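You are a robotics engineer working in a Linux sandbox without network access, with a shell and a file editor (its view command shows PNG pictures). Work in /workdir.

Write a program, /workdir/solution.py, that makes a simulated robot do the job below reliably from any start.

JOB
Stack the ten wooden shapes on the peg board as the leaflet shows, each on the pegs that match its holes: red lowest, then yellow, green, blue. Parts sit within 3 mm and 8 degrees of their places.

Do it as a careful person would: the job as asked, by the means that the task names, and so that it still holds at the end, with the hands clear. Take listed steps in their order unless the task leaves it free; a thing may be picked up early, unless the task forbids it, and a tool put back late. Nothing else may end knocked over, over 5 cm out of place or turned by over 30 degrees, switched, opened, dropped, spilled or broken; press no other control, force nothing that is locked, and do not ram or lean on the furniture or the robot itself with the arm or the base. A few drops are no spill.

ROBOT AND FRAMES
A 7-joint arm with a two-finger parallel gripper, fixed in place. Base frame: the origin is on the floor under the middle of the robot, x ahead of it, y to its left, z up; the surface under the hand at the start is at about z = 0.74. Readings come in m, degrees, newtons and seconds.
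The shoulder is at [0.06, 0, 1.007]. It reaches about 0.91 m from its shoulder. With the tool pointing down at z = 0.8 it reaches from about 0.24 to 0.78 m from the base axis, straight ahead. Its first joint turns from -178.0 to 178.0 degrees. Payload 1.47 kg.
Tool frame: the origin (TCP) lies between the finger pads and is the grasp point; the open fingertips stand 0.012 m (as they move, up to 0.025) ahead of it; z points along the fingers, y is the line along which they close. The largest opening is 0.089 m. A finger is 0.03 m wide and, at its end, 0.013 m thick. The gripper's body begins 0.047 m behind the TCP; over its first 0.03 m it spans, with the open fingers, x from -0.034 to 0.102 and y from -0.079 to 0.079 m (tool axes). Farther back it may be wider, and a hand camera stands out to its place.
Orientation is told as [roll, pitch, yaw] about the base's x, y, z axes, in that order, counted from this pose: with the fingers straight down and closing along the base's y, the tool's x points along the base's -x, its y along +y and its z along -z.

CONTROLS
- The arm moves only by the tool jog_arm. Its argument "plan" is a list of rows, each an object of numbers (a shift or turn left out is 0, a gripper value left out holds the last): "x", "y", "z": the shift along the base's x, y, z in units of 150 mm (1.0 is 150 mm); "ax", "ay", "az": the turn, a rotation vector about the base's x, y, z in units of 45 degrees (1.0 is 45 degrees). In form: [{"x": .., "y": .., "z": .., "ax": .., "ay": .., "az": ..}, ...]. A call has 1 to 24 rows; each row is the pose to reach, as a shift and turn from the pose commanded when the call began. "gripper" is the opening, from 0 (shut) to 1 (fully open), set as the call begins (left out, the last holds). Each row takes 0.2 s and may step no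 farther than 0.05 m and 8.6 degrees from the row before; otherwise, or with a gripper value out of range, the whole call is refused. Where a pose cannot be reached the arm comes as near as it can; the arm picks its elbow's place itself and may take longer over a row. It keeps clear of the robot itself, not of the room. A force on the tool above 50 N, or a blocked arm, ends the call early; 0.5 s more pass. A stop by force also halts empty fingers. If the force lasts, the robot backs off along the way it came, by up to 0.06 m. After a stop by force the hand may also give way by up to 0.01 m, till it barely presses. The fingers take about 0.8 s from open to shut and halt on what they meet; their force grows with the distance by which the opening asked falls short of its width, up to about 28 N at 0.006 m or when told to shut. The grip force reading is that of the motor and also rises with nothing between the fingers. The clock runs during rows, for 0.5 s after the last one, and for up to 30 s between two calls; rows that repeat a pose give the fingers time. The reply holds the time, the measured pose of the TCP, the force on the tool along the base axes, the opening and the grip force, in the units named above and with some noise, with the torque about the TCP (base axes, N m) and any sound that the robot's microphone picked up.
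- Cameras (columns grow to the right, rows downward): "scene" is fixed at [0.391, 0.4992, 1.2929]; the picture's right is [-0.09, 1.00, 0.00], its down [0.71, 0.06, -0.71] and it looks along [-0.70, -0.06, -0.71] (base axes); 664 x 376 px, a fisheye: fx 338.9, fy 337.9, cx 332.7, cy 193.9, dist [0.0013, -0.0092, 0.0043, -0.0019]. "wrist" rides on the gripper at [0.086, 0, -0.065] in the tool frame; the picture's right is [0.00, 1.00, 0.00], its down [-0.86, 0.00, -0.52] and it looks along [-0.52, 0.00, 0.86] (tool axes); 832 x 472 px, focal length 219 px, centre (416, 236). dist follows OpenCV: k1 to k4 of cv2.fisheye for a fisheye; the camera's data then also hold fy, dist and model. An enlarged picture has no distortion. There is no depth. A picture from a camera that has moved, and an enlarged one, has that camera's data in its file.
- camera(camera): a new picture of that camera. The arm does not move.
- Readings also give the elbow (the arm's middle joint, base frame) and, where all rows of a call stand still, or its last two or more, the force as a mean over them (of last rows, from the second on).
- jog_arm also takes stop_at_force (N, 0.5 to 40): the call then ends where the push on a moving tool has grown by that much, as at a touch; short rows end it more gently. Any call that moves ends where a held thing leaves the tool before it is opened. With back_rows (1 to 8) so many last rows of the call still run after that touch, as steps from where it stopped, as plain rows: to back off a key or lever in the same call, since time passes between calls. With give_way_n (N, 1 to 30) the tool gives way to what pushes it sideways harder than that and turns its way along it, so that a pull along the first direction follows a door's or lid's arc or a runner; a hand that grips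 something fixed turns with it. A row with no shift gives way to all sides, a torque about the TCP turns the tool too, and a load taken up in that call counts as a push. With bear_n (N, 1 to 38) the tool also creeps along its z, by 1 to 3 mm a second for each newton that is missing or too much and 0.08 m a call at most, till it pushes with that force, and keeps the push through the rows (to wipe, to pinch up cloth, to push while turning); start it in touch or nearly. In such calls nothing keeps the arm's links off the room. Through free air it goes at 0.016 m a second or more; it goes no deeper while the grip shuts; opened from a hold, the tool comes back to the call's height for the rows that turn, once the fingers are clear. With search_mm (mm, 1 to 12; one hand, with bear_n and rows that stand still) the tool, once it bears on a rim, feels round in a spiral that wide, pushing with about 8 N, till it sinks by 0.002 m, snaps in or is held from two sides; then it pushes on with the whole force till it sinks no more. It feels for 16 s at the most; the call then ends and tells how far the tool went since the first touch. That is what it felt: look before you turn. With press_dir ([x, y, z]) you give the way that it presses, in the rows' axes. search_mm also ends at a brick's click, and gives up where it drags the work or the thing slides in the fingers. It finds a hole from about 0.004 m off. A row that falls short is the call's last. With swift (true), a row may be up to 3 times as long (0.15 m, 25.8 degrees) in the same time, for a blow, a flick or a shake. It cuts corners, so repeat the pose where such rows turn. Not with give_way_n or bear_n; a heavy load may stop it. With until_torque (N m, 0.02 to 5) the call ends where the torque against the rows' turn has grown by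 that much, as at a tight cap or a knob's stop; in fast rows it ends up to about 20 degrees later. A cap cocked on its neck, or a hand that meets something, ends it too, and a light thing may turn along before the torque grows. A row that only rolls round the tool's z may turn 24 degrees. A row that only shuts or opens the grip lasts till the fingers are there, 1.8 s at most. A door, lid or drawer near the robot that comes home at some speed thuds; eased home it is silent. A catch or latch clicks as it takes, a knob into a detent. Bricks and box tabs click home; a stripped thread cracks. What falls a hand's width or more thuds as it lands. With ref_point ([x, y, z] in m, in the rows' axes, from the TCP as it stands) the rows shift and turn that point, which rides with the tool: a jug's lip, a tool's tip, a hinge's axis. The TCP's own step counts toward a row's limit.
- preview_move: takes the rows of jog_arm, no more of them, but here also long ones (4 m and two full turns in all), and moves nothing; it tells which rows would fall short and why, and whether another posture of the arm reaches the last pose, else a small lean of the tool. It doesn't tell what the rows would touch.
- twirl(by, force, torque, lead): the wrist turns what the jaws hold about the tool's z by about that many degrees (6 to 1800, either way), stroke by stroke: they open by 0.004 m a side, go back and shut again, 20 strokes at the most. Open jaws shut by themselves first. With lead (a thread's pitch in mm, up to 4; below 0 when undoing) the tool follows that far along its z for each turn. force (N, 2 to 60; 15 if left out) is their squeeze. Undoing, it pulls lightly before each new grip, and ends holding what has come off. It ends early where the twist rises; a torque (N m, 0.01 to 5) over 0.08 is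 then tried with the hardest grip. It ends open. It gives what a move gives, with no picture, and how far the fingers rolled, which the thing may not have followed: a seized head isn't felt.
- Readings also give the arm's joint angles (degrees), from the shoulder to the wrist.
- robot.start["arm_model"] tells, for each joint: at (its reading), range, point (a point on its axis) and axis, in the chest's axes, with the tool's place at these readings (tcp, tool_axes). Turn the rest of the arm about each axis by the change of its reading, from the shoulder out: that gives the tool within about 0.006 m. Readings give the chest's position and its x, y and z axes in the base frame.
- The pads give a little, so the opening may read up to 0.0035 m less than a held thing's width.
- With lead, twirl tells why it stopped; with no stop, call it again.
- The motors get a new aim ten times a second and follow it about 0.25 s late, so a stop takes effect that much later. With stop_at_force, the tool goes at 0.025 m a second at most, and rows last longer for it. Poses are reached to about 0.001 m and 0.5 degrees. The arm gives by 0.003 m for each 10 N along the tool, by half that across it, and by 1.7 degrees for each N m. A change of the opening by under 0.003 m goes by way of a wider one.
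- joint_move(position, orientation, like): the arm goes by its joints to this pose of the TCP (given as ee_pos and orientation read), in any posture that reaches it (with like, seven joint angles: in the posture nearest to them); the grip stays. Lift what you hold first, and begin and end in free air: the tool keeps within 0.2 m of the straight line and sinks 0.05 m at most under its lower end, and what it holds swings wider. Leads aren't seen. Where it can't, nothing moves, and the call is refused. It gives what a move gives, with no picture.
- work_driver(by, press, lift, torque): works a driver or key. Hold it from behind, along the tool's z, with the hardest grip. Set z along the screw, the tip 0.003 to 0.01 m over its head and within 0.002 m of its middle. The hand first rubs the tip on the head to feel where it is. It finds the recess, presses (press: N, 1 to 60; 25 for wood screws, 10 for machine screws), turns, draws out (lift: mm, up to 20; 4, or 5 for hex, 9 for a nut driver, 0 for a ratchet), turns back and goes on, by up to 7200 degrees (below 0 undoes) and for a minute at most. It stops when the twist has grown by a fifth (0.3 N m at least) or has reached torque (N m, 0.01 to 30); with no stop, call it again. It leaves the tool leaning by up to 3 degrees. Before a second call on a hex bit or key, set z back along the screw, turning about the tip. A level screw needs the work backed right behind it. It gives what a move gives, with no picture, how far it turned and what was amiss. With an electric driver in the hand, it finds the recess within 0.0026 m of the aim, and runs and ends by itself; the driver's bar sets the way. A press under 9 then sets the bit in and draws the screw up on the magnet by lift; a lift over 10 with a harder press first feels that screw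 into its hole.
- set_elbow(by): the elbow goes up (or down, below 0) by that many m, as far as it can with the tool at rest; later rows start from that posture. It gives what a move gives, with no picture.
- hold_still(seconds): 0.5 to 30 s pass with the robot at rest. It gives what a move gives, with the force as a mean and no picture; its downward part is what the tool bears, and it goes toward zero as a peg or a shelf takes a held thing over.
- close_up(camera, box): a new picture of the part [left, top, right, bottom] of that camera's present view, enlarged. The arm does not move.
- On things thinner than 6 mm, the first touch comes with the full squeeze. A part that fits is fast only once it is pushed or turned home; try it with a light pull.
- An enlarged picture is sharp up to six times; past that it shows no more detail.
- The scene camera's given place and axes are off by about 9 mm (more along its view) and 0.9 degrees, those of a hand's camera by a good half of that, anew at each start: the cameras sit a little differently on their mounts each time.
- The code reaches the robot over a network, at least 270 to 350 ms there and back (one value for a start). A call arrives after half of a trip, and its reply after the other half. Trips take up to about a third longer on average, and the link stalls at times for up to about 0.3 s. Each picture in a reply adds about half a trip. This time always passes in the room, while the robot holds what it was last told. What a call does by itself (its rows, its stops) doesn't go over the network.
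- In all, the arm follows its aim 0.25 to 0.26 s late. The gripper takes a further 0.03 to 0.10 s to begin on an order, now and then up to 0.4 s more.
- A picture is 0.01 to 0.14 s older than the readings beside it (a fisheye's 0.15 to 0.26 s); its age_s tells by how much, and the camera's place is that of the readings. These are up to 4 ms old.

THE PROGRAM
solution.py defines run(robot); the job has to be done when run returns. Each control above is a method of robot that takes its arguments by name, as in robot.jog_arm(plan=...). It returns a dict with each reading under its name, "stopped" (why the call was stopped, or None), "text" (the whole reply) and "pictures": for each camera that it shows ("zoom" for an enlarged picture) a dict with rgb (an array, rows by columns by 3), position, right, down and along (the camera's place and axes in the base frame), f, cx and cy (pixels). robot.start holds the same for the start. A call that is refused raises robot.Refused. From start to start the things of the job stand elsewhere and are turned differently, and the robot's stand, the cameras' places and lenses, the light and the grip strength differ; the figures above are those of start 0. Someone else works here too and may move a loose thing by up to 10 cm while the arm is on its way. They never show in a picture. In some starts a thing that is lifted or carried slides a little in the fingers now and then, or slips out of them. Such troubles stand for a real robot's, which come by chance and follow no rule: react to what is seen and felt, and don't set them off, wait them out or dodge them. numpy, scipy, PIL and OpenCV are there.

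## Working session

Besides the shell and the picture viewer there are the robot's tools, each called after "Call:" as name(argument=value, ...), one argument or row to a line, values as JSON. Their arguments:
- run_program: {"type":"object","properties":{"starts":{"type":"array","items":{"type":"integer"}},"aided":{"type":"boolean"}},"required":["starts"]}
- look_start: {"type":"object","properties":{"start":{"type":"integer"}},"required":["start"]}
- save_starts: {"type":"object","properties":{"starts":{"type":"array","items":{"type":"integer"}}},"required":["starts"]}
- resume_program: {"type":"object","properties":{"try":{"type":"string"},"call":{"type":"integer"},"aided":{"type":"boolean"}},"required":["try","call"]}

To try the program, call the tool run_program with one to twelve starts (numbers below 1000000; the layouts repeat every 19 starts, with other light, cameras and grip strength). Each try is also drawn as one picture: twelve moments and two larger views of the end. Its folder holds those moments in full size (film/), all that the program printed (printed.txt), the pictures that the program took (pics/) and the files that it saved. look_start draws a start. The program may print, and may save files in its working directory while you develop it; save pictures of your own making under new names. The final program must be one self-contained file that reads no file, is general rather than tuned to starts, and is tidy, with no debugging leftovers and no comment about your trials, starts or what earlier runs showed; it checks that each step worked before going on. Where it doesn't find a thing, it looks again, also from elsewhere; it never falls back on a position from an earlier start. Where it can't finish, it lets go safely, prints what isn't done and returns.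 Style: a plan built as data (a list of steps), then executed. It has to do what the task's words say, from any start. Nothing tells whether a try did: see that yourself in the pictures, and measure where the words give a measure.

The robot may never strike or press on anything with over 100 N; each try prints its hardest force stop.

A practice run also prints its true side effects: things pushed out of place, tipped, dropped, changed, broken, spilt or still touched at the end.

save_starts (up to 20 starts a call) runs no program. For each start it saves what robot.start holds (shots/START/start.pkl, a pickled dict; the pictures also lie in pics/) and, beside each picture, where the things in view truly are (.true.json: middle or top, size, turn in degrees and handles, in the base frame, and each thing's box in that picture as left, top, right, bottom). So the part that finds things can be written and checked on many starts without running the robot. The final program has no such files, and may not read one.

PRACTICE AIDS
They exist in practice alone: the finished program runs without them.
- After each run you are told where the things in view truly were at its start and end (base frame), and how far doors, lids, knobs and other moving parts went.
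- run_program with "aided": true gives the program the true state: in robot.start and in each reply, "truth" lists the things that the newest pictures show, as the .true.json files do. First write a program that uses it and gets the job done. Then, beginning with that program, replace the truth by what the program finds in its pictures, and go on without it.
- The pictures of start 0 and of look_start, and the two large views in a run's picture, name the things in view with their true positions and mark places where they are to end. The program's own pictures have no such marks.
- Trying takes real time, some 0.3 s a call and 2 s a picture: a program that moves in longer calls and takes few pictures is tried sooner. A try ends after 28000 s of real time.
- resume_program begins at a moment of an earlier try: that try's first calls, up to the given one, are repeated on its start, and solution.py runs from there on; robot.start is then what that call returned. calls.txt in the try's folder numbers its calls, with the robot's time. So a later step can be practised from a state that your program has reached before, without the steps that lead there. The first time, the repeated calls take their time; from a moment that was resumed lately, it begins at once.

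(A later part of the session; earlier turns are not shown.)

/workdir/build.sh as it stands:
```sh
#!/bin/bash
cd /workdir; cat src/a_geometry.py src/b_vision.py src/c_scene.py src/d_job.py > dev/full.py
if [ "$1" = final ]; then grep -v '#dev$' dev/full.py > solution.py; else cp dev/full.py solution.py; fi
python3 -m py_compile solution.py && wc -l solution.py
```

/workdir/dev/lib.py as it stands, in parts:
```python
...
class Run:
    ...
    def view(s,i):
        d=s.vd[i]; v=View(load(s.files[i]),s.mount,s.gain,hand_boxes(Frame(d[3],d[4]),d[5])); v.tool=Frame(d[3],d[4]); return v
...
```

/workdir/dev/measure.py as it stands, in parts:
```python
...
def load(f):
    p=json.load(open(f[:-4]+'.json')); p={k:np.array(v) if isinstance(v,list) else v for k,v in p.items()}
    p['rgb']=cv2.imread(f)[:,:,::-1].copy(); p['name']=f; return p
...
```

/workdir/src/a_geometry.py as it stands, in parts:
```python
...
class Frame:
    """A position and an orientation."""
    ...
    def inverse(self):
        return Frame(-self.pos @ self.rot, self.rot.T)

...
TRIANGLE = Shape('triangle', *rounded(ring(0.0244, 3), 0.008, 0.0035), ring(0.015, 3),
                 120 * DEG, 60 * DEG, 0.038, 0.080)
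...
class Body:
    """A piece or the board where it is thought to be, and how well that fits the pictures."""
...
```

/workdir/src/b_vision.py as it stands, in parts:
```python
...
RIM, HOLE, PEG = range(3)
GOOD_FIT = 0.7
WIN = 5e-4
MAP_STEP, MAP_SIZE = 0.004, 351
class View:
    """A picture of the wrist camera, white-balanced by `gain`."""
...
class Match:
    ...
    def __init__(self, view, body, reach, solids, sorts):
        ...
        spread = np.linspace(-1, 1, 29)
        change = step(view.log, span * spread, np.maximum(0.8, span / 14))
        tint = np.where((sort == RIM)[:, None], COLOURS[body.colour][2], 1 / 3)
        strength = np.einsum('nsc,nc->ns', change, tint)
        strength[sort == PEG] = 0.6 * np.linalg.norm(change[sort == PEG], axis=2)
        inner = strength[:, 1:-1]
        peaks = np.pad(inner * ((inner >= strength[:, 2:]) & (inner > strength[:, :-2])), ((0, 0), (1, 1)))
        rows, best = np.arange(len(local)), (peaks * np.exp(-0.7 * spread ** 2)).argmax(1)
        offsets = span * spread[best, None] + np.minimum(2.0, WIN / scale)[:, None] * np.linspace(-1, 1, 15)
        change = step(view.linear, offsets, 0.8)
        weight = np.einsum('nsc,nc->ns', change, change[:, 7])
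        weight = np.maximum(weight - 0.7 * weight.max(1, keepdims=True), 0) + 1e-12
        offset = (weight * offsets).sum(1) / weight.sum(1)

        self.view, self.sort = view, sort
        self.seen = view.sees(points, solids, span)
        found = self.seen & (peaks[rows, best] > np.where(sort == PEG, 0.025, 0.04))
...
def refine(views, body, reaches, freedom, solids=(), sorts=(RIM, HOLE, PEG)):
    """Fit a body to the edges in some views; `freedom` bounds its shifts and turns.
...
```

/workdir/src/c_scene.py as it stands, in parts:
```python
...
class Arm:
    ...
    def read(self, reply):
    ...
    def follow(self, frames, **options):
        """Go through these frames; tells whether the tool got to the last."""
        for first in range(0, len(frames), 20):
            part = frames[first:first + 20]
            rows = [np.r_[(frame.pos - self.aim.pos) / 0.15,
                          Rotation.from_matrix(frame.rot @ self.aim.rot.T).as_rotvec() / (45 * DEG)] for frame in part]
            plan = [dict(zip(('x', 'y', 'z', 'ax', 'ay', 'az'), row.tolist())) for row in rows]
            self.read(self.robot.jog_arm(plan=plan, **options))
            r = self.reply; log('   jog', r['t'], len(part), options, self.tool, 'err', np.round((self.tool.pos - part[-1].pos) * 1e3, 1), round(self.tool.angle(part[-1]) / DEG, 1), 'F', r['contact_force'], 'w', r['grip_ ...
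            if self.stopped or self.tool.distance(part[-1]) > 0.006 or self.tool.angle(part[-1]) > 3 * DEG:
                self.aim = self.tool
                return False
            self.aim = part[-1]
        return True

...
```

```bash
cd /workdir/dev; python3 - <<'E'
s=open('../src/b_vision.py').read()
s=s.replace("GOOD_FIT = 0.7\nWIN = 5e-4","GOOD_FIT = 0.7").replace("WIN / scale","8e-4 / scale")
open('../src/b_vision.py','w').write(s)
E
cat > o5.py <<'E'
from lib import *
r=Run('006')
C=np.array([[0,1,0],[-.857,0,-.515],[-.515,0,.857]]).T
v0=r.view(10); ct=v0.tool.inverse()@v0.nominal; print(ct)
g=Frame([.001,.006,.023],Rotation.from_euler('xyz',[180,0,0],degrees=True).as_matrix())
for f in ('045_zoom','047_zoom','050_zoom','051_wrist','052_zoom'):
    v=View(load(f'runs/005_start4/pics/{f}.png'),r.mount,r.gain); tool=v.nominal@ct.inverse()
    c=refine([v],Body('green',TRIANGLE,tool@g),(.005,.003,.002,.001,.001),(0.005, 0.005, 0.005, 0.1, 0.1, 0.1)); print(f,tool.pos,c,tool.inverse()@c.frame)
E
python3 o5.py; grep -n "triangle" -A32 ../runs/006_start4/log.txt | sed -n '/pick red triangle/,$p' | grep -v see | sed -n '10,60p' | cut -c1-190 | head -42
```

```text
<[86.8, -0.3, -64.2] [-31.2, -0.0, 90.0]>
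045_zoom [ 0.509 -0.225  0.765] green triangle <[513.3, -229.8, 739.0] [-0.0, -0.0, 35.6]> s=0.67 [0.67, 1.0] <[0.6, 5.7, 26.0] [-179.9, 0.0, 0.4]>
047_zoom [ 0.509 -0.226  0.88 ] green triangle <[513.0, -229.9, 854.2] [0.1, 0.1, 35.7]> s=0.79 [0.79, 1.0] <[0.6, 5.7, 26.0] [-179.8, -0.1, 0.4]>
050_zoom [0.438 0.116 0.879] green triangle <[443.9, 117.1, 856.4] [0.5, 0.1, 88.9]> s=0.97 [0.97, 1.0] <[1.2, 5.7, 22.8] [-179.7, -0.2, 0.2]>
051_wrist [0.438 0.116 0.879] green triangle <[444.1, 116.7, 856.3] [0.1, -0.3, 89.2]> s=1.00 [1.0, 1.0] <[1.1, 5.7, 22.8] [179.9, 0.2, -0.1]>
052_zoom [0.438 0.116 0.879] green triangle <[444.0, 116.7, 856.3] [0.4, -0.0, 89.0]> s=1.00 [1.0, 1.0] <[1.1, 5.7, 22.8] [-179.9, -0.0, 0.1]>
139:  held 1 red triangle <[431.5, 117.7, 862.0] [-1.7, 2.6, -91.7]> s=0.94 [0.94] change <[-1.8, -0.1, 2.5] [-2.0, 2.7, -0.9]>
140-  board wood board <[432.2, 154.1, 739.7] [-0.0, -0.0, -90.7]> s=0.88 [1.0, 0.88] moved <[-0.1, -0.1, -0.0] [-0.0, -0.0, 0.0]>
141-  place <[436.8, 115.4, 784.7] [178.1, 2.7, 90.2]> 0.003 0.058
142-   jog 242.0 1 {} <[437.7, 114.9, 884.2] [177.9, 3.1, 90.1]> err [0.9, -0.5, -0.5] 0.4 F [-1.4, -0.5, -0.8] w 0.0524 J [86, -20, -66, 140, -29, 52, -50]  
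143-   jog 244.4 2 {'stop_at_force': 6} <[436.8, 114.3, 846.7] [177.9, 3.1, 90.0]> err [-0.0, -1.1, -0.0] 0.5 F [-0.1, 0.1, -1.2] w 0.0524 J [93, -14, -75, 142, -26, 43, -52]  
144-   jog 245.5 1 {} <[436.7, 115.7, 846.5] [177.8, 2.6, 90.0]> err [-0.1, 0.3, -0.2] 0.3 F [0.1, 0.1, 0.8] w 0.0524 J [93, -14, -75, 143, -26, 43, -53]  
145-   jog 247.7 7 {'stop_at_force': 8} <[436.6, 116.4, 840.0] [178.0, 2.5, 90.1]> err [-0.2, 1.0, 5.3] 0.2 F [0.4, -0.2, 1.2] w 0.0524 J [96, -13, -78, 143, -24, 41, -54] stopped in row 7: 
146:SETBACK red triangle it did not slide down its pegs
147-   jog 249.2 3 {} <[436.4, 116.5, 884.9] [177.9, 2.5, 90.1]> err [-0.2, 0.1, 0.2] 0.1 F [-0.7, 0.0, 0.3] w 0.0524 J [86, -21, -66, 140, -28, 52, -50]  
148-   jog 250.3 1 {} <[436.6, 115.5, 884.9] [178.0, 2.5, 90.1]> err [-0.2, 0.1, 0.2] 0.2 F [-0.4, -0.2, -0.5] w 0.0524 J [86, -21, -66, 140, -28, 52, -50]  
149:  held 1 red triangle <[431.4, 119.6, 864.2] [0.6, 0.7, -90.2]> s=0.92 [0.92] change <[-3.3, -0.2, 2.3] [0.5, 0.6, 0.6]>
150-  board wood board <[432.4, 154.2, 739.7] [-0.0, -0.0, -90.7]> s=0.84 [1.0, 0.84] moved <[-0.1, 0.2, 0.0] [-0.0, -0.0, -0.0]>
151-  place <[437.3, 112.4, 782.4] [178.6, 3.2, 89.6]> 0.005 0.058
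152-   jog 253.0 1 {} <[437.7, 112.2, 885.0] [178.8, 3.3, 89.6]> err [0.4, -0.2, 0.3] 0.2 F [-0.1, -0.7, 0.9] w 0.0524 J [87, -20, -67, 139, -27, 53, -51]  
153-   jog 255.5 3 {'stop_at_force': 6} <[438.8, 112.9, 845.2] [178.8, 3.3, 89.6]> err [1.5, 0.5, 0.8] 0.2 F [0.1, -1.2, 0.4] w 0.0524 J [95, -12, -77, 142, -23, 43, -55]  
154-   jog 256.6 1 {} <[436.2, 112.4, 844.1] [178.3, 3.3, 89.6]> err [-1.1, 0.0, -0.3] 0.3 F [0.6, -0.2, -1.5] w 0.0524 J [94, -13, -76, 142, -24, 43, -53]  
155-   jog 257.7 1 {} <[437.8, 111.8, 844.3] [178.8, 3.3, 89.6]> err [0.5, -0.6, -0.1] 0.2 F [0.4, -0.3, -0.2] w 0.0524 J [95, -12, -77, 142, -23, 43, -54]  
156-   jog 258.7 1 {} <[437.7, 112.5, 844.3] [178.3, 3.3, 89.6]> err [0.4, 0.1, -0.1] 0.3 F [0.6, 0.1, -0.5] w 0.0524 J [94, -13, -76, 142, -24, 43, -54]  
157-   jog 261.0 7 {'stop_at_force': 8} <[436.9, 111.6, 831.6] [178.3, 3.3, 89.6]> err [-0.4, -0.8, -0.8] 0.3 F [1.1, 0.2, 0.1] w 0.0524 J [98, -9, -81, 143, -20, 39, -56]  
158-   jog 263.7 9 {'stop_at_force': 8} <[437.0, 111.6, 787.4] [178.3, 3.3, 89.6]> err [-0.3, -0.8, -0.0] 0.3 F [2.1, -1.6, 0.8] w 0.0524 J [128, -15, -113, 144, -33, 34, -47]  
159-   jog 265.0 1 {'gripper': 0.7235955056179776} <[436.5, 112.1, 786.9] [178.3, 3.2, 89.6]> err [-0.8, -0.3, -0.5] 0.3 F [0.3, -0.5, 0.4] w 0.0644 J [128, -15, -113, 144, -33, 34, -47]  
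160-   jog 267.2 7 {} <[436.9, 111.8, 884.2] [178.4, 3.1, 89.5]> err [-0.4, -0.6, -0.5] 0.2 F [-0.1, 0.7, -0.2] w 0.0644 J [86, -20, -66, 140, -28, 52, -50]  
161-  board wood board <[432.3, 153.9, 739.7] [-0.0, -0.0, -90.7]> s=0.77 [0.96, 0.77] moved <[0.3, -0.1, 0.0] [-0.0, -0.0, 0.0]>
162:  seated red triangle <[432.4, 112.1, 754.5] [0.1, 0.7, -90.6]> s=0.90 [0.9] <[3.8, 0.6, -7.2] [0.1, 0.7, 0.1]>
163:SETBACK red triangle it is not seated
165-   jog 272.5 11 {} <[482.7, 153.5, 979.0] [179.7, -37.2, 20.1]> err [0.1, -0.4, -0.7] 0.3 F [-0.8, -0.3, -0.5] w 0.0644 J [44, -26, -28, 153, -36, 15, 26]  
167-   jog 276.7 7 {} <[495.3, -112.5, 979.6] [-179.9, -37.4, -14.5]> err [-0.5, -0.3, -0.1] 0.4 F [0.7, 0.1, 0.1] w 0.0644 J [19, -28, -37, 152, -45, 18, 33]  
169-   jog 281.1 11 {} <[375.8, 265.6, 979.1] [179.6, -37.2, 40.0]> err [-1.5, -1.2, -0.6] 0.5 F [-0.2, 0.3, -0.6] w 0.0644 J [57, -34, -21, 159, -33, 17, 24]  
171-   jog 286.1 13 {} <[377.5, 266.9, 979.4] [180.0, -15.3, 130.0]> err [0.2, 0.1, -0.3] 0.3 F [0.8, -0.7, -0.6] w 0.0644 J [116, -40, -70, 125, -24, 69, -71]  
172-   elbow [0.1816, -0.1344, 1.2453]
173-   elbow now [0.0954, -0.0502, 1.2995] <[376.8, 266.7, 978.9] [179.9, -15.2, 130.1]>
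175-   jog 291.2 6 {} <[483.8, 155.0, 980.7] [180.0, -15.0, 170.2]> err [1.2, 1.1, 1.0] 0.2 F [1.3, -0.4, -0.3] w 0.0644 J [73, 14, -62, 104, 17, 84, -164]  
177:SETBACK red triangle there is no way to grip it
178:SETBACK red triangle there is no way to grip it
179:SETBACK red triangle there is no way to grip it
180:SETBACK red triangle there is no way to grip it
181:SETBACK red triangle there is no way to grip it
182:FAILED stack the red triangle (every attempt failed)
183-STEP stack the red square 291.2 61
184-   jog 295.8 7 {} <[638.9, 332.1, 885.4] [-179.7, 0.0, 177.2]> err [-0.4, -0.0, 0.7] 0.3 F [0.3, -0.7, 0.5] w 0.0644 J [55, 53, -45, 64, 35, 76, -163]  
186-  pick red square <[640.3, 332.2, 739.7] [0.0, 0.0, -2.3]> s=1.00 [] Grasp(tool=<[640.3, 332.2, 765.0] [180.0, -0.0, 177.7]>, width=np.float64(0.05200000000000001), opening=np.float64(0.
187-   jog 298.6 1 {'gripper': 0.7865168539325844} <[638.6, 331.9, 885.2] [180.0, 0.1, 177.3]> err [-0.7, -0.2, 0.5] 0.1 F [0.2, -0.5, -1.2] w 0.0705 J [55, 53, -45, 64, 36, 76, -164]  
```

```bash
cd /workdir; sed -i "s/'J', \[round(j) for j in r\['joint angles'\]\], r\['stopped'\] or ''/'J', [round(j) for j in r['joint angles']], 'E', np.round(self.elbow, 2), (r['stopped'] or '')[:150]/" src/c_scene.py; ./build.sh
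```

```text
1208 solution.py
```

Call:
run_program(
  starts=[4,0,1,6],
)

```text
start 4: the program ran to its end; ended at 545 s after 280 calls; force stops 0; side effects: none; picture: runs/007_start4/film.png
truly, at the start (base frame, m): peg board middle [0.433, 0.154, 0.788], turned -91.0 degrees; wooden circle middle [0.33, 0.251, 0.748], turned 160.0 degrees; wooden oblong middle [0.342, 0.128, 0.748], turned 172.0 degrees; wooden oblong middle [0.473, 0.403, 0.748], turned -52.0 degrees; wooden triangle middle [0.739, -0.063, 0.748], turned -145.0 degrees; wooden triangle middle [0.544, 0.556, 0.748], turned 74.0 degrees; wooden triangle middle [0.511, -0.235, 0.748], turned 156.0 degrees; wooden square middle [0.64, 0.332, 0.748], turned -2.0 degrees; wooden square middle [0.62, 0.025, 0.748], turned -170.0 degrees; wooden square middle [0.393, -0.136, 0.748], turned 123.0 degrees; wooden square middle [0.495, -0.089, 0.748], turned -164.0 degrees
truly, at the end (base frame, m): peg board middle [0.433, 0.154, 0.788], turned -91.0 degrees; wooden circle middle [0.434, 0.28, 0.771], turned -152.0 degrees; wooden oblong middle [0.432, 0.2, 0.771], turned 90.0 degrees; wooden oblong middle [0.433, 0.199, 0.787], turned -90.0 degrees; wooden triangle middle [0.429, 0.122, 0.771], turned 29.0 degrees; wooden triangle middle [0.585, 0.134, 0.748], turned 167.0 degrees; wooden triangle middle [0.511, -0.235, 0.748], turned 156.0 degrees; wooden square middle [0.431, 0.027, 0.771], turned -91.0 degrees; wooden square middle [0.431, 0.028, 0.787], turned 179.0 degrees; wooden square middle [0.432, 0.028, 0.803], turned 179.0 degrees; wooden square middle [0.431, 0.028, 0.819], turned -91.0 degrees
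red oblong: it did not slide down its pegs
yellow triangle: it is not where it was seen
yellow triangle: it did not slide down its pegs
yellow triangle: it did not slide down its pegs
yellow triangle: it did not slide down its pegs
yellow triangle: it did not slide down its pegs
yellow triangle: it did not slide down its pegs
Not done: stack the yellow triangle (every attempt failed); stack the green triangle (a shape that belongs under it is missing); check the stacks (not seen in place: yellow oblong)

start 0: the program ran to its end; ended at 397 s after 198 calls; force stops 0; side effects: none; picture: runs/007_start0/film.png
truly, at the start (base frame, m): peg board middle [0.315, 0.461, 0.788], turned -49.0 degrees; wooden circle middle [0.223, 0.716, 0.748], turned 93.0 degrees; wooden oblong middle [0.4, 0.577, 0.748], turned 140.0 degrees; wooden oblong middle [0.039, 0.587, 0.748], turned 135.0 degrees; wooden triangle middle [0.319, 0.623, 0.748], turned -133.0 degrees; wooden triangle middle [0.129, 0.678, 0.748], turned 72.0 degrees; wooden triangle middle [0.588, 0.121, 0.748], turned -29.0 degrees; wooden square middle [0.276, 0.814, 0.748], turned -33.0 degrees; wooden square middle [0.521, 0.318, 0.748], turned -71.0 degrees; wooden square middle [0.711, 0.254, 0.748], turned 169.0 degrees; wooden square middle [0.302, 0.317, 0.748], turned -24.0 degrees
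truly, at the end (base frame, m): peg board middle [0.315, 0.461, 0.788], turned -48.0 degrees; wooden circle middle [0.231, 0.554, 0.771], turned 140.0 degrees; wooden oblong middle [0.284, 0.495, 0.771], turned 131.0 degrees; wooden oblong middle [0.039, 0.587, 0.748], turned 135.0 degrees; wooden triangle middle [0.341, 0.426, 0.771], turned -169.0 degrees; wooden triangle middle [0.129, 0.678, 0.748], turned 72.0 degrees; wooden triangle middle [0.588, 0.121, 0.748], turned -29.0 degrees; wooden square middle [0.399, 0.366, 0.771], turned -48.0 degrees; wooden square middle [0.399, 0.366, 0.787], turned -48.0 degrees; wooden square middle [0.711, 0.254, 0.748], turned 169.0 degrees; wooden square middle [0.302, 0.317, 0.748], turned -24.0 degrees; shape stacker leaflet middle [0.588, 0.717, 0.873], turned -47.0 degrees
yellow oblong: the arm did not get there (None)
yellow oblong: the arm did not get there (None)
yellow oblong: the arm did not get there (None)
yellow oblong: the arm did not get there (None)
yellow oblong: the arm did not get there (None)
yellow oblong: the arm did not get there (None)
yellow oblong: the arm did not get there (None)
yellow triangle: the arm did not get there (None)
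yellow triangle: the arm did not get there (None)
yellow triangle: the arm did not get there (None)
yellow triangle: the arm did not get there (None)
yellow triangle: the arm did not get there (None)
yellow triangle: the arm did not get there (None)
yellow triangle: the arm did not get there (None)
yellow square: it is not where it was seen
green square: the arm did not get there (None)
green square: the arm did not get there (None)
green square: the arm did not get there (None)
green square: the arm did not get there (None)
green square: the arm did not get there (None)
green square: the arm did not get there (None)
green square: the arm did not get there (None)
Not done: stack the yellow oblong (every attempt failed); stack the yellow triangle (every attempt failed); stack the green triangle (a shape that belongs under it is missing); stack the green square (every attempt failed); stack the blue square (a shape that belongs under it is missing); check the stacks (not seen in place: red circle, yellow square)

start 1: the program ran to its end; ended at 798 s after 390 calls; force stops 0; side effects: none; picture: runs/007_start1/film.png
truly, at the start (base frame, m): peg board middle [0.261, 0.409, 0.788], turned 126.0 degrees; wooden circle middle [0.001, 0.698, 0.748], turned -111.0 degrees; wooden oblong middle [0.494, 0.313, 0.748], turned 119.0 degrees; wooden oblong middle [0.329, 0.643, 0.748], turned 173.0 degrees; wooden triangle middle [0.618, 0.222, 0.748], turned 164.0 degrees; wooden triangle middle [0.117, 0.726, 0.748], turned 44.0 degrees; wooden triangle middle [0.569, 0.127, 0.748], turned 75.0 degrees; wooden square middle [-0.061, 0.571, 0.748], turned -176.0 degrees; wooden square middle [0.432, 0.479, 0.748], turned 178.0 degrees; wooden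 square middle [0.456, 0.07, 0.748], turned 146.0 degrees; wooden square middle [0.405, 0.158, 0.748], turned 112.0 degrees
truly, at the end (base frame, m): peg board middle [0.26, 0.408, 0.788], turned 126.0 degrees; wooden circle middle [0.333, 0.306, 0.771], turned -163.0 degrees; wooden oblong middle [0.286, 0.371, 0.771], turned 126.0 degrees; wooden oblong middle [0.286, 0.37, 0.787], turned 126.0 degrees; wooden triangle middle [0.238, 0.445, 0.771], turned 5.0 degrees; wooden triangle middle [0.237, 0.445, 0.787], turned 5.0 degrees; wooden triangle middle [0.232, 0.436, 0.803], turned 126.0 degrees; wooden square middle [0.187, 0.51, 0.771], turned -55.0 degrees; wooden square middle [0.187, 0.511, 0.787], turned 126.0 degrees; wooden square middle [0.186, 0.511, 0.803], turned -144.0 degrees; wooden square middle [0.187, 0.51, 0.819], turned -144.0 degrees
red circle: it is not where it was seen
red circle: it is not where it was seen
red circle: it is not where it was seen
yellow triangle: it did not slide down its pegs
yellow triangle: it did not slide down its pegs
Not done: check the stacks (not seen in place: red circle, yellow oblong, green triangle)

start 6: the program ran to its end; ended at 278 s after 142 calls; force stops 0; side effects: none; picture: runs/007_start6/film.png
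truly, at the start (base frame, m): peg board middle [0.208, 0.462, 0.788], turned 121.0 degrees; wooden circle middle [0.41, 0.482, 0.748], turned 74.0 degrees; wooden oblong middle [0.419, 0.238, 0.748], turned 109.0 degrees; wooden oblong middle [0.256, 0.809, 0.748], turned -155.0 degrees; wooden triangle middle [0.593, 0.304, 0.748], turned -64.0 degrees; wooden triangle middle [0.371, 0.687, 0.748], turned 4.0 degrees; wooden triangle middle [0.544, 0.108, 0.748], turned -150.0 degrees; wooden square middle [0.184, 0.708, 0.748], turned -52.0 degrees; wooden square middle [0.701, 0.263, 0.748], turned -87.0 degrees; wooden square middle [0.517, 0.522, 0.748], turned 115.0 degrees; wooden square middle [0.483, 0.416, 0.748], turned 97.0 degrees
truly, at the end (base frame, m): peg board middle [0.208, 0.462, 0.788], turned 121.0 degrees; wooden circle middle [0.273, 0.354, 0.771], turned 80.0 degrees; wooden oblong middle [0.419, 0.238, 0.748], turned 109.0 degrees; wooden oblong middle [0.256, 0.809, 0.748], turned -155.0 degrees; wooden triangle middle [0.188, 0.501, 0.771], turned 1.0 degrees; wooden triangle middle [0.188, 0.501, 0.787], turned 1.0 degrees; wooden triangle middle [0.193, 0.492, 0.803], turned -119.0 degrees; wooden square middle [0.184, 0.708, 0.748], turned -52.0 degrees; wooden square middle [0.701, 0.263, 0.748], turned -87.0 degrees; wooden square middle [0.517, 0.522, 0.748], turned 115.0 degrees; wooden square middle [0.483, 0.416, 0.748], turned 97.0 degrees
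red circle: the fingers did not close on it
red oblong: there is no way to grip it
red oblong: there is no way to grip it
red oblong: there is no way to grip it
red oblong: there is no way to grip it
red oblong: there is no way to grip it
red oblong: there is no way to grip it
red oblong: there is no way to grip it
red triangle: it did not slide down its pegs
red triangle: it did not slide down its pegs
red square: there is no way to grip it
red square: there is no way to grip it
red square: there is no way to grip it
red square: there is no way to grip it
red square: there is no way to grip it
red square: there is no way to grip it
red square: there is no way to grip it
yellow triangle: it did not slide down its pegs
Not done: stack the red oblong (every attempt failed); stack the red square (every attempt failed); stack the yellow oblong (a shape that belongs under it is missing); stack the yellow square (a shape that belongs under it is missing); stack the green square (a shape that belongs under it is missing); stack the blue square (a shape that belongs under it is missing); check the stacks (not seen in place: red circle, green triangle)
```

```bash
cd /workdir; for s in 4 1 6; do echo "== $s"; grep -E "^  held|^  place|SETBACK|seated" runs/007_start$s/log.txt | grep -v "no way" | sed -E 's/held ([0-9]) (\w+) (\w+) <[^>]*> (s=[0-9.]+) \[[^]]*\] change/held \1 \2 \3 \4/; s/seated (\w+) (\w+) <[^>]*> (s=[0-9.]+) \[[^]]*\]/      seated \3/' | grep -v "^  place" | cut -c1-110; done
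```

```text
== 4
  held 1 red circle s=0.98 <[0.3, 0.5, -0.9] [-0.5, 0.2, -0.0]>
        seated s=0.98 <[-0.9, -0.1, -0.3] [0.6, -0.3, -0.0]>
  held 1 red oblong s=1.00 <[-1.5, 0.3, -5.9] [0.2, 2.0, -0.2]>
SETBACK red oblong it did not slide down its pegs
  held 1 red oblong s=1.00 <[0.2, -0.4, 0.3] [0.1, -0.4, -0.2]>
        seated s=1.00 <[0.3, -0.6, -0.2] [0.3, -0.3, 0.4]>
  held 1 red triangle s=1.00 <[-0.4, -0.0, -0.7] [0.3, -0.7, 0.2]>
        seated s=1.00 <[-0.4, 0.2, -0.6] [-0.1, -0.4, -0.1]>
  held 1 red square s=1.00 <[0.9, -0.0, -0.3] [-0.3, -0.8, 0.1]>
        seated s=1.00 <[0.5, -0.2, 0.9] [0.3, -0.4, -0.2]>
  held 1 yellow oblong s=0.98 <[0.8, 1.4, -0.3] [0.3, 0.5, 0.4]>
        seated s=0.94 <[0.2, 0.7, 0.8] [-1.7, 0.3, 0.1]>
SETBACK yellow triangle it is not where it was seen
  held 7 yellow triangle s=0.73 <[5.6, -1.8, -0.9] [-28.2, -14.0, -10.7]>
SETBACK yellow triangle it did not slide down its pegs
  held 7 yellow triangle s=0.76 <[-1.1, 2.7, -0.7] [0.1, -0.6, -0.1]>
SETBACK yellow triangle it did not slide down its pegs
  held 7 yellow triangle s=0.71 <[-1.3, 1.9, -0.3] [2.1, 1.0, 2.2]>
SETBACK yellow triangle it did not slide down its pegs
  held 7 yellow triangle s=0.65 <[0.3, -0.9, 1.1] [0.1, -0.7, -1.0]>
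SETBACK yellow triangle it did not slide down its pegs
  held 7 yellow triangle s=0.67 <[1.1, -2.5, 1.1] [-0.9, -0.1, -0.0]>
SETBACK yellow triangle it did not slide down its pegs
  held 1 yellow square s=1.00 <[-0.2, 0.6, 0.6] [-0.4, -0.2, 0.1]>
        seated s=0.91 <[0.0, -0.6, 1.4] [0.3, -2.0, 0.2]>
  held 1 green square s=1.00 <[1.2, 0.4, -3.3] [0.1, 0.9, -0.0]>
        seated s=1.00 <[-0.1, 0.6, 1.1] [-0.1, -0.4, 0.1]>
  held 1 blue square s=1.00 <[0.5, -0.1, -0.1] [0.3, 1.0, -0.2]>
        seated s=0.98 <[-0.2, -0.5, 1.2] [-0.1, -0.8, -0.1]>
        seated s=1.00 <[-1.6, -0.1, -1.5] [-0.7, -1.4, 0.0]>
        seated s=1.00 <[2.6, -0.3, 3.8] [-1.3, -4.7, 0.4]>
        seated s=1.00 <[-0.4, 0.7, 1.9] [1.8, 1.5, -0.0]>
        seated s=1.00 <[0.7, -0.2, 0.6] [-0.4, -2.2, -0.6]>
== 1
SETBACK red circle it is not where it was seen
SETBACK red circle it is not where it was seen
SETBACK red circle it is not where it was seen
  held 1 red circle s=0.98 <[0.6, -0.2, -0.7] [-0.3, 0.4, 0.0]>
        seated s=0.92 <[-0.1, 1.2, -1.0] [-0.6, 0.8, 0.0]>
  held 1 red oblong s=1.00 <[-2.9, 0.6, -2.1] [0.6, 0.7, -0.4]>
        seated s=1.00 <[-0.3, 0.5, -0.9] [-0.3, 0.1, 0.5]>
  held 1 red triangle s=1.00 <[0.2, -0.7, -0.9] [-0.1, 0.0, 0.2]>
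        seated s=1.00 <[-0.4, -0.4, -0.4] [0.2, -0.1, -0.6]>
  held 1 red square s=0.92 <[0.1, 0.6, -0.5] [-0.2, 0.4, -0.1]>
        seated s=0.98 <[0.3, -0.2, 0.3] [-0.3, 0.5, -0.6]>
  held 1 yellow oblong s=0.98 <[-2.1, -0.2, -2.1] [0.0, 1.0, -0.4]>
        seated s=1.00 <[-1.1, 0.5, -0.8] [-0.3, -0.9, 0.1]>
  held 1 yellow triangle s=1.00 <[0.1, -0.7, -1.3] [0.0, 0.3, -0.0]>
SETBACK yellow triangle it did not slide down its pegs
  held 1 yellow triangle s=1.00 <[-0.6, -0.5, -0.7] [0.1, -0.2, -0.0]>
SETBACK yellow triangle it did not slide down its pegs
  held 1 yellow triangle s=1.00 <[-0.4, -0.0, -0.1] [-0.1, -0.0, 0.0]>
        seated s=0.91 <[0.5, 0.8, 0.2] [-0.2, 0.0, -0.3]>
  held 1 yellow square s=0.90 <[0.7, -1.0, -1.9] [-0.2, -0.2, 0.1]>
        seated s=1.00 <[1.2, -0.6, 0.3] [-0.4, 0.2, 0.2]>
  held 1 green triangle s=0.96 <[-1.3, 1.0, -1.2] [0.0, 0.2, -1.2]>
        seated s=1.00 <[-0.8, 0.2, -1.6] [0.3, 0.0, 0.2]>
  held 1 green square s=0.95 <[-1.1, 0.5, -0.8] [-0.3, 0.4, -0.0]>
        seated s=1.00 <[1.1, 0.3, 0.2] [0.0, -0.1, -0.2]>
  held 1 blue square s=0.98 <[0.5, 1.2, -2.1] [-0.0, 0.5, -0.0]>
        seated s=0.96 <[0.1, 0.0, 0.7] [0.2, 0.8, 0.1]>
        seated s=1.00 <[-1.7, 0.2, -3.9] [0.2, -2.4, 0.0]>
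        seated s=0.96 <[0.9, 0.7, 3.0] [0.1, -3.8, 0.3]>
        seated s=1.00 <[1.6, 0.1, -3.6] [1.3, -0.0, 0.6]>
        seated s=1.00 <[-0.3, -0.1, 0.0] [0.3, -2.1, 0.2]>
== 6
SETBACK red circle the fingers did not close on it
  held 1 red circle s=0.94 <[1.1, -0.5, -1.1] [0.4, -0.3, 0.0]>
        seated s=0.94 <[-1.2, 0.2, -1.6] [-0.4, 0.2, -0.0]>
  held 1 red triangle s=0.92 <[-0.9, -0.3, -0.8] [0.4, 0.1, -0.5]>
SETBACK red triangle it did not slide down its pegs
  held 1 red triangle s=0.92 <[0.1, -0.1, -0.0] [-0.0, -0.0, 0.1]>
SETBACK red triangle it did not slide down its pegs
  held 1 red triangle s=0.90 <[0.2, 0.0, -0.3] [0.1, 0.1, -0.1]>
        seated s=1.00 <[-0.9, 0.0, -2.2] [0.2, -0.3, 0.2]>
  held 1 yellow triangle s=1.00 <[0.2, 0.4, -2.0] [-0.3, 0.2, -0.5]>
SETBACK yellow triangle it did not slide down its pegs
  held 1 yellow triangle s=1.00 <[-0.3, 0.1, 0.6] [-0.2, 0.1, -0.0]>
        seated s=0.95 <[0.3, 0.3, -0.7] [-0.1, -0.2, 0.4]>
  held 1 green triangle s=1.00 <[-0.5, -0.4, -2.0] [0.0, -0.1, -0.3]>
        seated s=0.98 <[-0.8, -0.2, -1.9] [0.2, 0.2, 0.2]>
        seated s=1.00 <[-3.3, -0.0, -6.2] [0.9, -2.6, -0.0]>
        seated s=1.00 <[2.0, -0.4, -5.6] [1.1, 1.3, 0.6]>
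```

```bash
cd /workdir; grep -B9 -m1 "did not get there" runs/007_start0/log.txt | cut -c1-330; echo; grep -A3 "^STEP locate" runs/007_start6/log.txt | cut -c1-200;  grep -E "find board|^calib" runs/007_start*/log.txt | cut -c1-160; grep -B6 -m1 "no way" runs/007_start6/log.txt | cut -c1-250
```

```text
   jog 276.7 1 {} <[399.0, 364.9, 866.5] [179.7, -1.2, 41.1]> err [0.4, -0.9, 0.1] 0.2 F [-0.2, 0.7, -1.2] w 0.0519 J [23, 46, 44, 79, 146, -67, -150] E [0.26, 0.13, 1.18]  
   jog 278.9 7 {'stop_at_force': 8} <[398.7, 365.7, 854.9] [179.8, -1.1, 41.7]> err [0.1, -0.1, 0.5] 0.4 F [-0.6, -0.3, -1.5] w 0.0519 J [23, 47, 44, 79, 145, -66, -150] E [0.27, 0.13, 1.18]  
   jog 282.4 13 {'stop_at_force': 8} <[398.4, 365.4, 793.5] [179.8, -1.1, 41.6]> err [-0.2, -0.4, 0.1] 0.3 F [0.3, 1.1, -0.2] w 0.0519 J [24, 51, 41, 82, 143, -59, -148] E [0.28, 0.14, 1.16]  
   jog 283.7 1 {'gripper': 0.7179775280898877} <[398.3, 365.4, 793.7] [179.7, -1.1, 41.7]> err [-0.3, -0.4, 0.3] 0.4 F [0.6, -0.1, 0.3] w 0.0636 J [24, 51, 41, 82, 143, -59, -148] E [0.28, 0.14, 1.16]  
   jog 285.9 7 {} <[399.8, 365.3, 887.4] [179.8, -1.2, 41.7]> err [1.2, -0.5, 1.9] 0.4 F [0.5, 0.7, -0.3] w 0.0636 J [23, 45, 45, 77, 147, -70, -152] E [0.26, 0.12, 1.19]  
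  board wood board <[315.4, 461.1, 740.5] [0.0, -0.0, -48.6]> s=0.83 [0.83, 0.87] moved <[0.1, 0.3, -0.0] [0.0, -0.0, 0.1]>
  seated red square <[398.7, 366.5, 762.4] [0.9, 0.1, -47.9]> s=1.00 [1.0] <[0.1, -0.1, -0.1] [0.9, 0.1, 0.6]>
STEP stack the yellow oblong 285.9 37
   jog 290.3 12 {} <[133.4, 559.2, 886.7] [-179.8, -0.6, 45.3]> err [92.5, -26.9, 1.2] 1.0 F [-0.2, 0.8, -0.4] w 0.0636 J [75, 71, 49, 25, 134, -91, -131] E [0.09, 0.29, 1.07]  ['out of reach, approached as far as the arm can: row 10 (row 10: joint 6 at its end (1 is at the shoulder); short by 0.019 m and 0.0 degrees)']
SETBACK yellow oblong the arm did not get there (None)

STEP locate the board, the shapes and the leaflet 27.4 11
leaflet 0.2494 <[456.4, 745.7, 740.0] [0.0, 0.0, -50.3]>
  see ['rt 0.85 0.589,0.301', 'rc 0.88 0.410,0.482', 'ys 0.91 0.701,0.262', 'yt 0.81 0.372,0.681', 'yo 0.72 0.258,0.808', 'gt 0.98 0.541,0.113', 'gs 0.81 0.518,0.521', 'bs 0.77 0.484,0.416']
  see ['ro 1.00 0.419,0.238', 'rt 0.81 0.589,0.300', 'yt 0.77 0.372,0.680', 'ys 0.83 0.702,0.262', 'gt 1.00 0.542,0.113']
runs/007_start0/log.txt:calib 86 [-4.0819, 1.6377, 10.2395] [0.4098, 0.1631, 0.0248] 0.5415 0.0897
runs/007_start0/log.txt:  find board wood board <[315.3, 460.9, 740.5] [0.0, -0.0, -48.5]> s=0.84 [0.84, 0.86]
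runs/007_start1/log.txt:calib 110 [-2.6752, -2.3986, -1.179] [0.0723, -0.2113, -0.426] -0.1838 0.1928
runs/007_start1/log.txt:  find board wood board <[259.8, 408.7, 739.8] [0.0, -0.0, 125.8]> s=0.83 [0.95, 0.83]
runs/007_start4/log.txt:calib 111 [0.0855, 2.1201, -1.9735] [0.0202, 0.1054, 0.1071] -0.9152 0.1529
runs/007_start4/log.txt:  find board wood board <[431.8, 154.4, 739.1] [-0.0, 0.0, -90.6]> s=0.86 [0.94, 0.86]
runs/007_start6/log.txt:calib 99 [-2.7632, -1.3149, 2.0712] [0.0695, -0.4974, 0.521] 0.0004 0.1098
runs/007_start6/log.txt:  find board wood board <[208.6, 461.8, 740.0] [0.0, 0.0, 121.0]> s=0.82 [0.82, 0.85]
   jog 100.0 4 {'stop_at_force': 8} <[273.4, 353.4, 788.5] [-179.8, 0.2, 120.8]> err [0.8, -0.9, -0.6] 0.3 F [-0.3, -0.1, -0.4] w 0.0517 J [35, 9, 24, 140, -7, 32, -57] E [0.13, 0.07, 1.29]  
   jog 101.2 1 {'gripper': 0.7157303370786517} <[273.1, 353.3, 788.4] [-179.7, 0.2, 120.8]> err [0.5, -1.0, -0.7] 0.2 F [-0.3, -0.3, -0.3] w 0.0633 J [35, 9, 24, 140, -7, 32, -57] E [0.13, 0.07, 1.29]  
   jog 103.5 7 {} <[271.7, 354.0, 884.7] [-179.8, 0.1, 120.8]> err [-0.9, -0.3, -0.3] 0.3 F [-0.6, 0.1, -0.5] w 0.0633 J [34, -5, 25, 136, 3, 48, -64] E [0.07, 0.03, 1.3]  
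  board wood board <[209.4, 461.8, 740.0] [0.0, 0.0, 120.7]> s=0.45 [0.79, 0.45] moved <[-0.4, 0.1, -0.0] [-0.0, -0.0, -0.0]>
  seated red circle <[274.3, 352.4, 760.4] [-0.4, 0.2, 120.7]> s=0.94 [0.94] <[-1.2, 0.2, -1.6] [-0.4, 0.2, -0.0]>
STEP stack the red oblong 103.5 28
SETBACK red oblong there is no way to grip it
```

```bash
cd /workdir; grep -n " jog" runs/007_start0/log.txt | awk '{print}' | grep -oE "^[0-9]+:   jog [0-9.]+ [0-9]+|<[^>]*>|J \[[^]]*\]" | paste - - - | awk 'NR>60' | awk '{j=$0; sub(/.*J \[/,"",j); split(j,a,", "); if (a[5]>60||a[5]<-60) {print; n++; if(n>2) exit} else prev=$0} END{print "prev",prev}' | cut -c1-160; echo; grep -B4 -m2 "did not slide" runs/007_start1/log.txt | cut -c1-175; grep -B4 -m2 "did not slide" runs/007_start6/log.txt | cut -c1-175; echo; sed -n '/STEP stack the red circle/,+14p' runs/007_start1/log.txt | grep -E "see|jog" | cut -c1-150; echo; sed -n '/STEP locate/,+8p' runs/007_start6/log.txt | tail -5 | cut -c1-200;  sed -n '/STEP stack the red circle/,/STEP stack the red ob/p' runs/007_start6/log.txt | grep see | cut -c1-200
```

```text
133:   jog 235.0 18	<[424.0, 237.2, 886.5] [179.8, -44.7, 15.8]>	J [135, 0, -78, 157, 67, -31, -32]
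135:   jog 237.4 1	<[423.7, 237.5, 886.4] [179.7, -44.7, 15.9]>	J [136, 0, -78, 157, 67, -31, -32]
139:   jog 249.4 8	<[423.9, 238.7, 884.3] [-179.5, -44.7, 15.4]>	J [138, 0, -81, 158, 64, -30, -28]
prev 138:   jog 246.9 1	<[424.4, 238.3, 771.6] [-179.8, -44.8, 15.4]>	J [86, 34, -40, 160, 11, -44, 32]

   jog 612.0 1 {} <[233.9, 433.4, 883.7] [179.6, 0.3, 125.7]> err [1.9, -2.2, -1.1] 0.2 F [-0.4, -0.1, -0.8] w 0.0525 J [73, 5, -4, 125, 0, 49, -57] E [0.09, 0.08, 1.29]  
   jog 614.4 2 {'stop_at_force': 6} <[232.3, 433.2, 851.3] [179.6, 0.3, 125.7]> err [0.3, -2.4, 1.0] 0.2 F [0.2, -0.8, 0.6] w 0.0525 J [72, 8, -4, 127, 0, 44, -57] E [0.1, 0.0
   jog 615.5 1 {} <[231.7, 435.9, 850.4] [179.7, 0.4, 125.7]> err [-0.3, 0.3, 0.1] 0.2 F [0.2, 0.7, -0.3] w 0.0525 J [72, 9, -4, 127, 0, 44, -57] E [0.09, 0.09, 1.29]  
   jog 617.7 7 {'stop_at_force': 8} <[233.3, 436.4, 844.3] [179.7, 0.4, 125.7]> err [1.3, 0.8, 6.0] 0.2 F [-0.2, -0.9, 1.1] w 0.0525 J [77, 10, -8, 127, 1, 43, -58] E [0.09, 0
SETBACK yellow triangle it did not slide down its pegs
--
  place <[232.7, 436.0, 805.0] [179.9, 0.2, 125.7]> 0.0007 0.042
   jog 622.8 1 {} <[231.3, 435.7, 884.5] [180.0, 0.0, 125.7]> err [-1.4, -0.3, -0.3] 0.2 F [0.3, -0.4, -0.8] w 0.0525 J [76, 6, -8, 125, 1, 50, -58] E [0.08, 0.08, 1.29]  
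   jog 625.0 2 {'stop_at_force': 6} <[232.3, 436.1, 851.0] [180.0, 0.0, 125.7]> err [-0.4, 0.1, -0.0] 0.2 F [-0.4, -0.4, 0.2] w 0.0525 J [76, 9, -8, 126, 2, 44, -58] E [0.09, 
   jog 627.4 7 {'stop_at_force': 8} <[233.2, 436.8, 844.4] [180.0, 0.0, 125.7]> err [0.5, 0.8, 5.4] 0.2 F [-0.4, -1.8, 0.4] w 0.0525 J [76, 10, -7, 127, 2, 44, -59] E [0.09, 0
SETBACK yellow triangle it did not slide down its pegs
   jog 131.0 1 {} <[184.3, 490.5, 849.0] [179.5, -0.1, 121.6]> err [0.4, -0.7, -1.0] 0.2 F [-0.8, 1.1, -1.1] w 0.0526 J [47, 18, 31, 118, -12, 47, -37] E [0.13, 0.11, 1.28]  
   jog 132.0 1 {} <[183.2, 491.2, 850.2] [179.9, 0.1, 121.6]> err [-0.7, 0.0, 0.2] 0.4 F [0.3, 0.6, 0.2] w 0.0526 J [47, 18, 31, 118, -12, 48, -37] E [0.13, 0.12, 1.27]  
   jog 133.0 1 {} <[184.0, 492.1, 850.3] [179.4, -0.1, 121.1]> err [0.1, 0.9, 0.3] 0.4 F [0.0, -0.4, 0.2] w 0.0526 J [47, 18, 30, 118, -12, 47, -36] E [0.13, 0.11, 1.27]  
   jog 135.4 7 {'stop_at_force': 8} <[184.1, 491.4, 842.5] [179.5, -0.1, 121.1]> err [0.2, 0.2, 4.5] 0.4 F [-0.4, -0.6, 0.7] w 0.0526 J [47, 18, 30, 118, -13, 46, -36] E [0.13
SETBACK red triangle it did not slide down its pegs
--
   jog 140.1 1 {} <[184.9, 492.4, 886.2] [179.4, -0.1, 121.6]> err [1.3, 0.9, 1.2] 0.3 F [0.0, 0.4, 0.5] w 0.0526 J [46, 14, 32, 116, -10, 52, -39] E [0.12, 0.1, 1.28]  
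   jog 142.3 2 {'stop_at_force': 6} <[184.9, 492.3, 850.4] [179.5, -0.1, 121.6]> err [1.3, 0.8, 0.4] 0.2 F [-0.1, -0.9, -0.3] w 0.0526 J [47, 18, 31, 118, -13, 47, -37] E [0.1
   jog 143.3 1 {} <[183.4, 491.4, 850.1] [179.9, 0.1, 121.6]> err [-0.2, -0.1, 0.1] 0.3 F [0.2, -0.6, 0.0] w 0.0526 J [47, 18, 31, 118, -12, 48, -37] E [0.13, 0.11, 1.27]  
   jog 145.9 7 {'stop_at_force': 8} <[183.2, 491.4, 842.8] [179.7, 0.1, 121.5]> err [-0.4, -0.1, 4.8] 0.2 F [0.6, 0.1, 0.2] w 0.0526 J [47, 18, 31, 118, -13, 46, -36] E [0.13,
SETBACK red triangle it did not slide down its pegs

   jog 45.3 16 {} <[2.9, 701.3, 884.6] [-179.9, -12.3, 31.9]> err [0.6, 0.9, -0.2] 0.4 F [1.2, -0.2, 0.8] w 0.0888 J [98, 49, 1, 60, -13, 66, 71] E [0
  see ['rs 0.97 -0.062,0.570', 'yt 0.71 0.121,0.721']
  see ['rs 0.93 -0.062,0.570']
   jog 51.0 14 {} <[314.6, 369.7, 983.1] [-179.8, -37.0, 55.5]> err [-0.9, -0.7, 3.3] 0.3 F [-0.4, 0.1, 0.0] w 0.0888 J [76, -26, -23, 153, -28, 15, 2
  see ['rs 0.95 -0.063,0.570', 'rt 0.98 0.618,0.227', 'ro 0.88 0.493,0.312', 'ys 0.89 0.431,0.479', 'yt 0.98 0.120,0.720', 'yo 1.00 0.328,0.643', 'gt 
   jog 54.6 7 {} <[420.9, 166.9, 979.2] [179.9, -37.2, 25.1]> err [1.6, -1.1, -0.6] 0.2 F [0.5, 0.1, -0.9] w 0.0888 J [46, -39, -26, 161, -38, 20, 27]
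  see ['ro 0.94 0.492,0.313', 'rt 0.90 0.618,0.227', 'yo 0.96 0.328,0.642', 'ys 0.90 0.431,0.478', 'gs 1.00 0.455,0.069', 'gt 0.96 0.574,0.125', 'bs 0
   jog 59.1 13 {} <[59.6, 450.3, 981.7] [179.6, -37.0, 90.5]> err [2.4, 0.3, 1.9] 0.3 F [0.2, 0.0, -0.4] w 0.0888 J [102, -24, -14, 154, -18, 13, 13] 
  see ['ro 1.00 0.491,0.313', 'rs 0.92 -0.063,0.570', 'ys 1.00 0.430,0.478', 'yo 1.00 0.327,0.643', 'yt 0.88 0.120,0.721']
   jog 64.1 13 {} <[57.6, 450.2, 980.3] [-179.9, -15.2, -179.8]> err [0.4, 0.2, 0.5] 0.3 F [0.5, 0.8, -0.5] w 0.0888 J [163, -14, -75, 119, 2, 65, -92
  see ['rc 0.94 -0.000,0.698', 'rs 1.00 -0.062,0.570', 'ys 0.94 0.431,0.478', 'yt 0.96 0.120,0.721']
   jog 70.3 20 {} <[3.0, 700.2, 882.8] [180.0, -12.3, 35.5]> err [0.0, -0.3, -2.0] 0.4 F [-0.4, -0.1, 0.0] w 0.0888 J [127, 63, -60, 60, 43, 72, 44] E
  see ['rs 1.00 -0.062,0.570']
  see ['rs 1.00 -0.062,0.570']

  see ['rt 0.84 0.588,0.301', 'ys 0.89 0.701,0.262', 'yt 0.73 0.371,0.682', 'yo 0.81 0.257,0.808', 'gs 0.78 0.518,0.521', 'bs 0.78 0.484,0.415']
  see ['rt 0.98 0.588,0.301', 'ro 1.00 0.419,0.238', 'rc 0.94 0.410,0.482', 'ys 0.95 0.702,0.261', 'gt 1.00 0.541,0.113', 'gs 0.98 0.518,0.521', 'bs 0.97 0.484,0.416']
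  see ['ro 0.91 0.420,0.238', 'rt 1.00 0.588,0.301', 'gt 0.98 0.541,0.114', 'bs 1.00 0.484,0.416']
  see ['rs 0.97 0.185,0.707', 'ro 0.78 0.420,0.238', 'gs 0.86 0.518,0.521', 'bs 0.86 0.484,0.416']
  find board wood board <[208.6, 461.8, 740.0] [0.0, 0.0, 121.0]> s=0.82 [0.82, 0.85]
  see ['rt 0.92 0.588,0.301', 'rc 0.73 0.410,0.482', 'ys 0.98 0.701,0.263', 'gs 0.97 0.518,0.521', 'bs 0.94 0.484,0.416']
  see ['rt 0.90 0.588,0.301', 'rc 1.00 0.434,0.567', 'ro 0.75 0.193,0.698', 'ys 0.97 0.701,0.262', 'gs 0.82 0.518,0.521', 'bs 0.91 0.484,0.416']
  see ['rt 0.98 0.588,0.301', 'rc 0.85 0.434,0.567', 'ys 1.00 0.702,0.262', 'gt 0.92 0.541,0.114', 'gs 0.89 0.518,0.522', 'bs 0.91 0.484,0.416']
```

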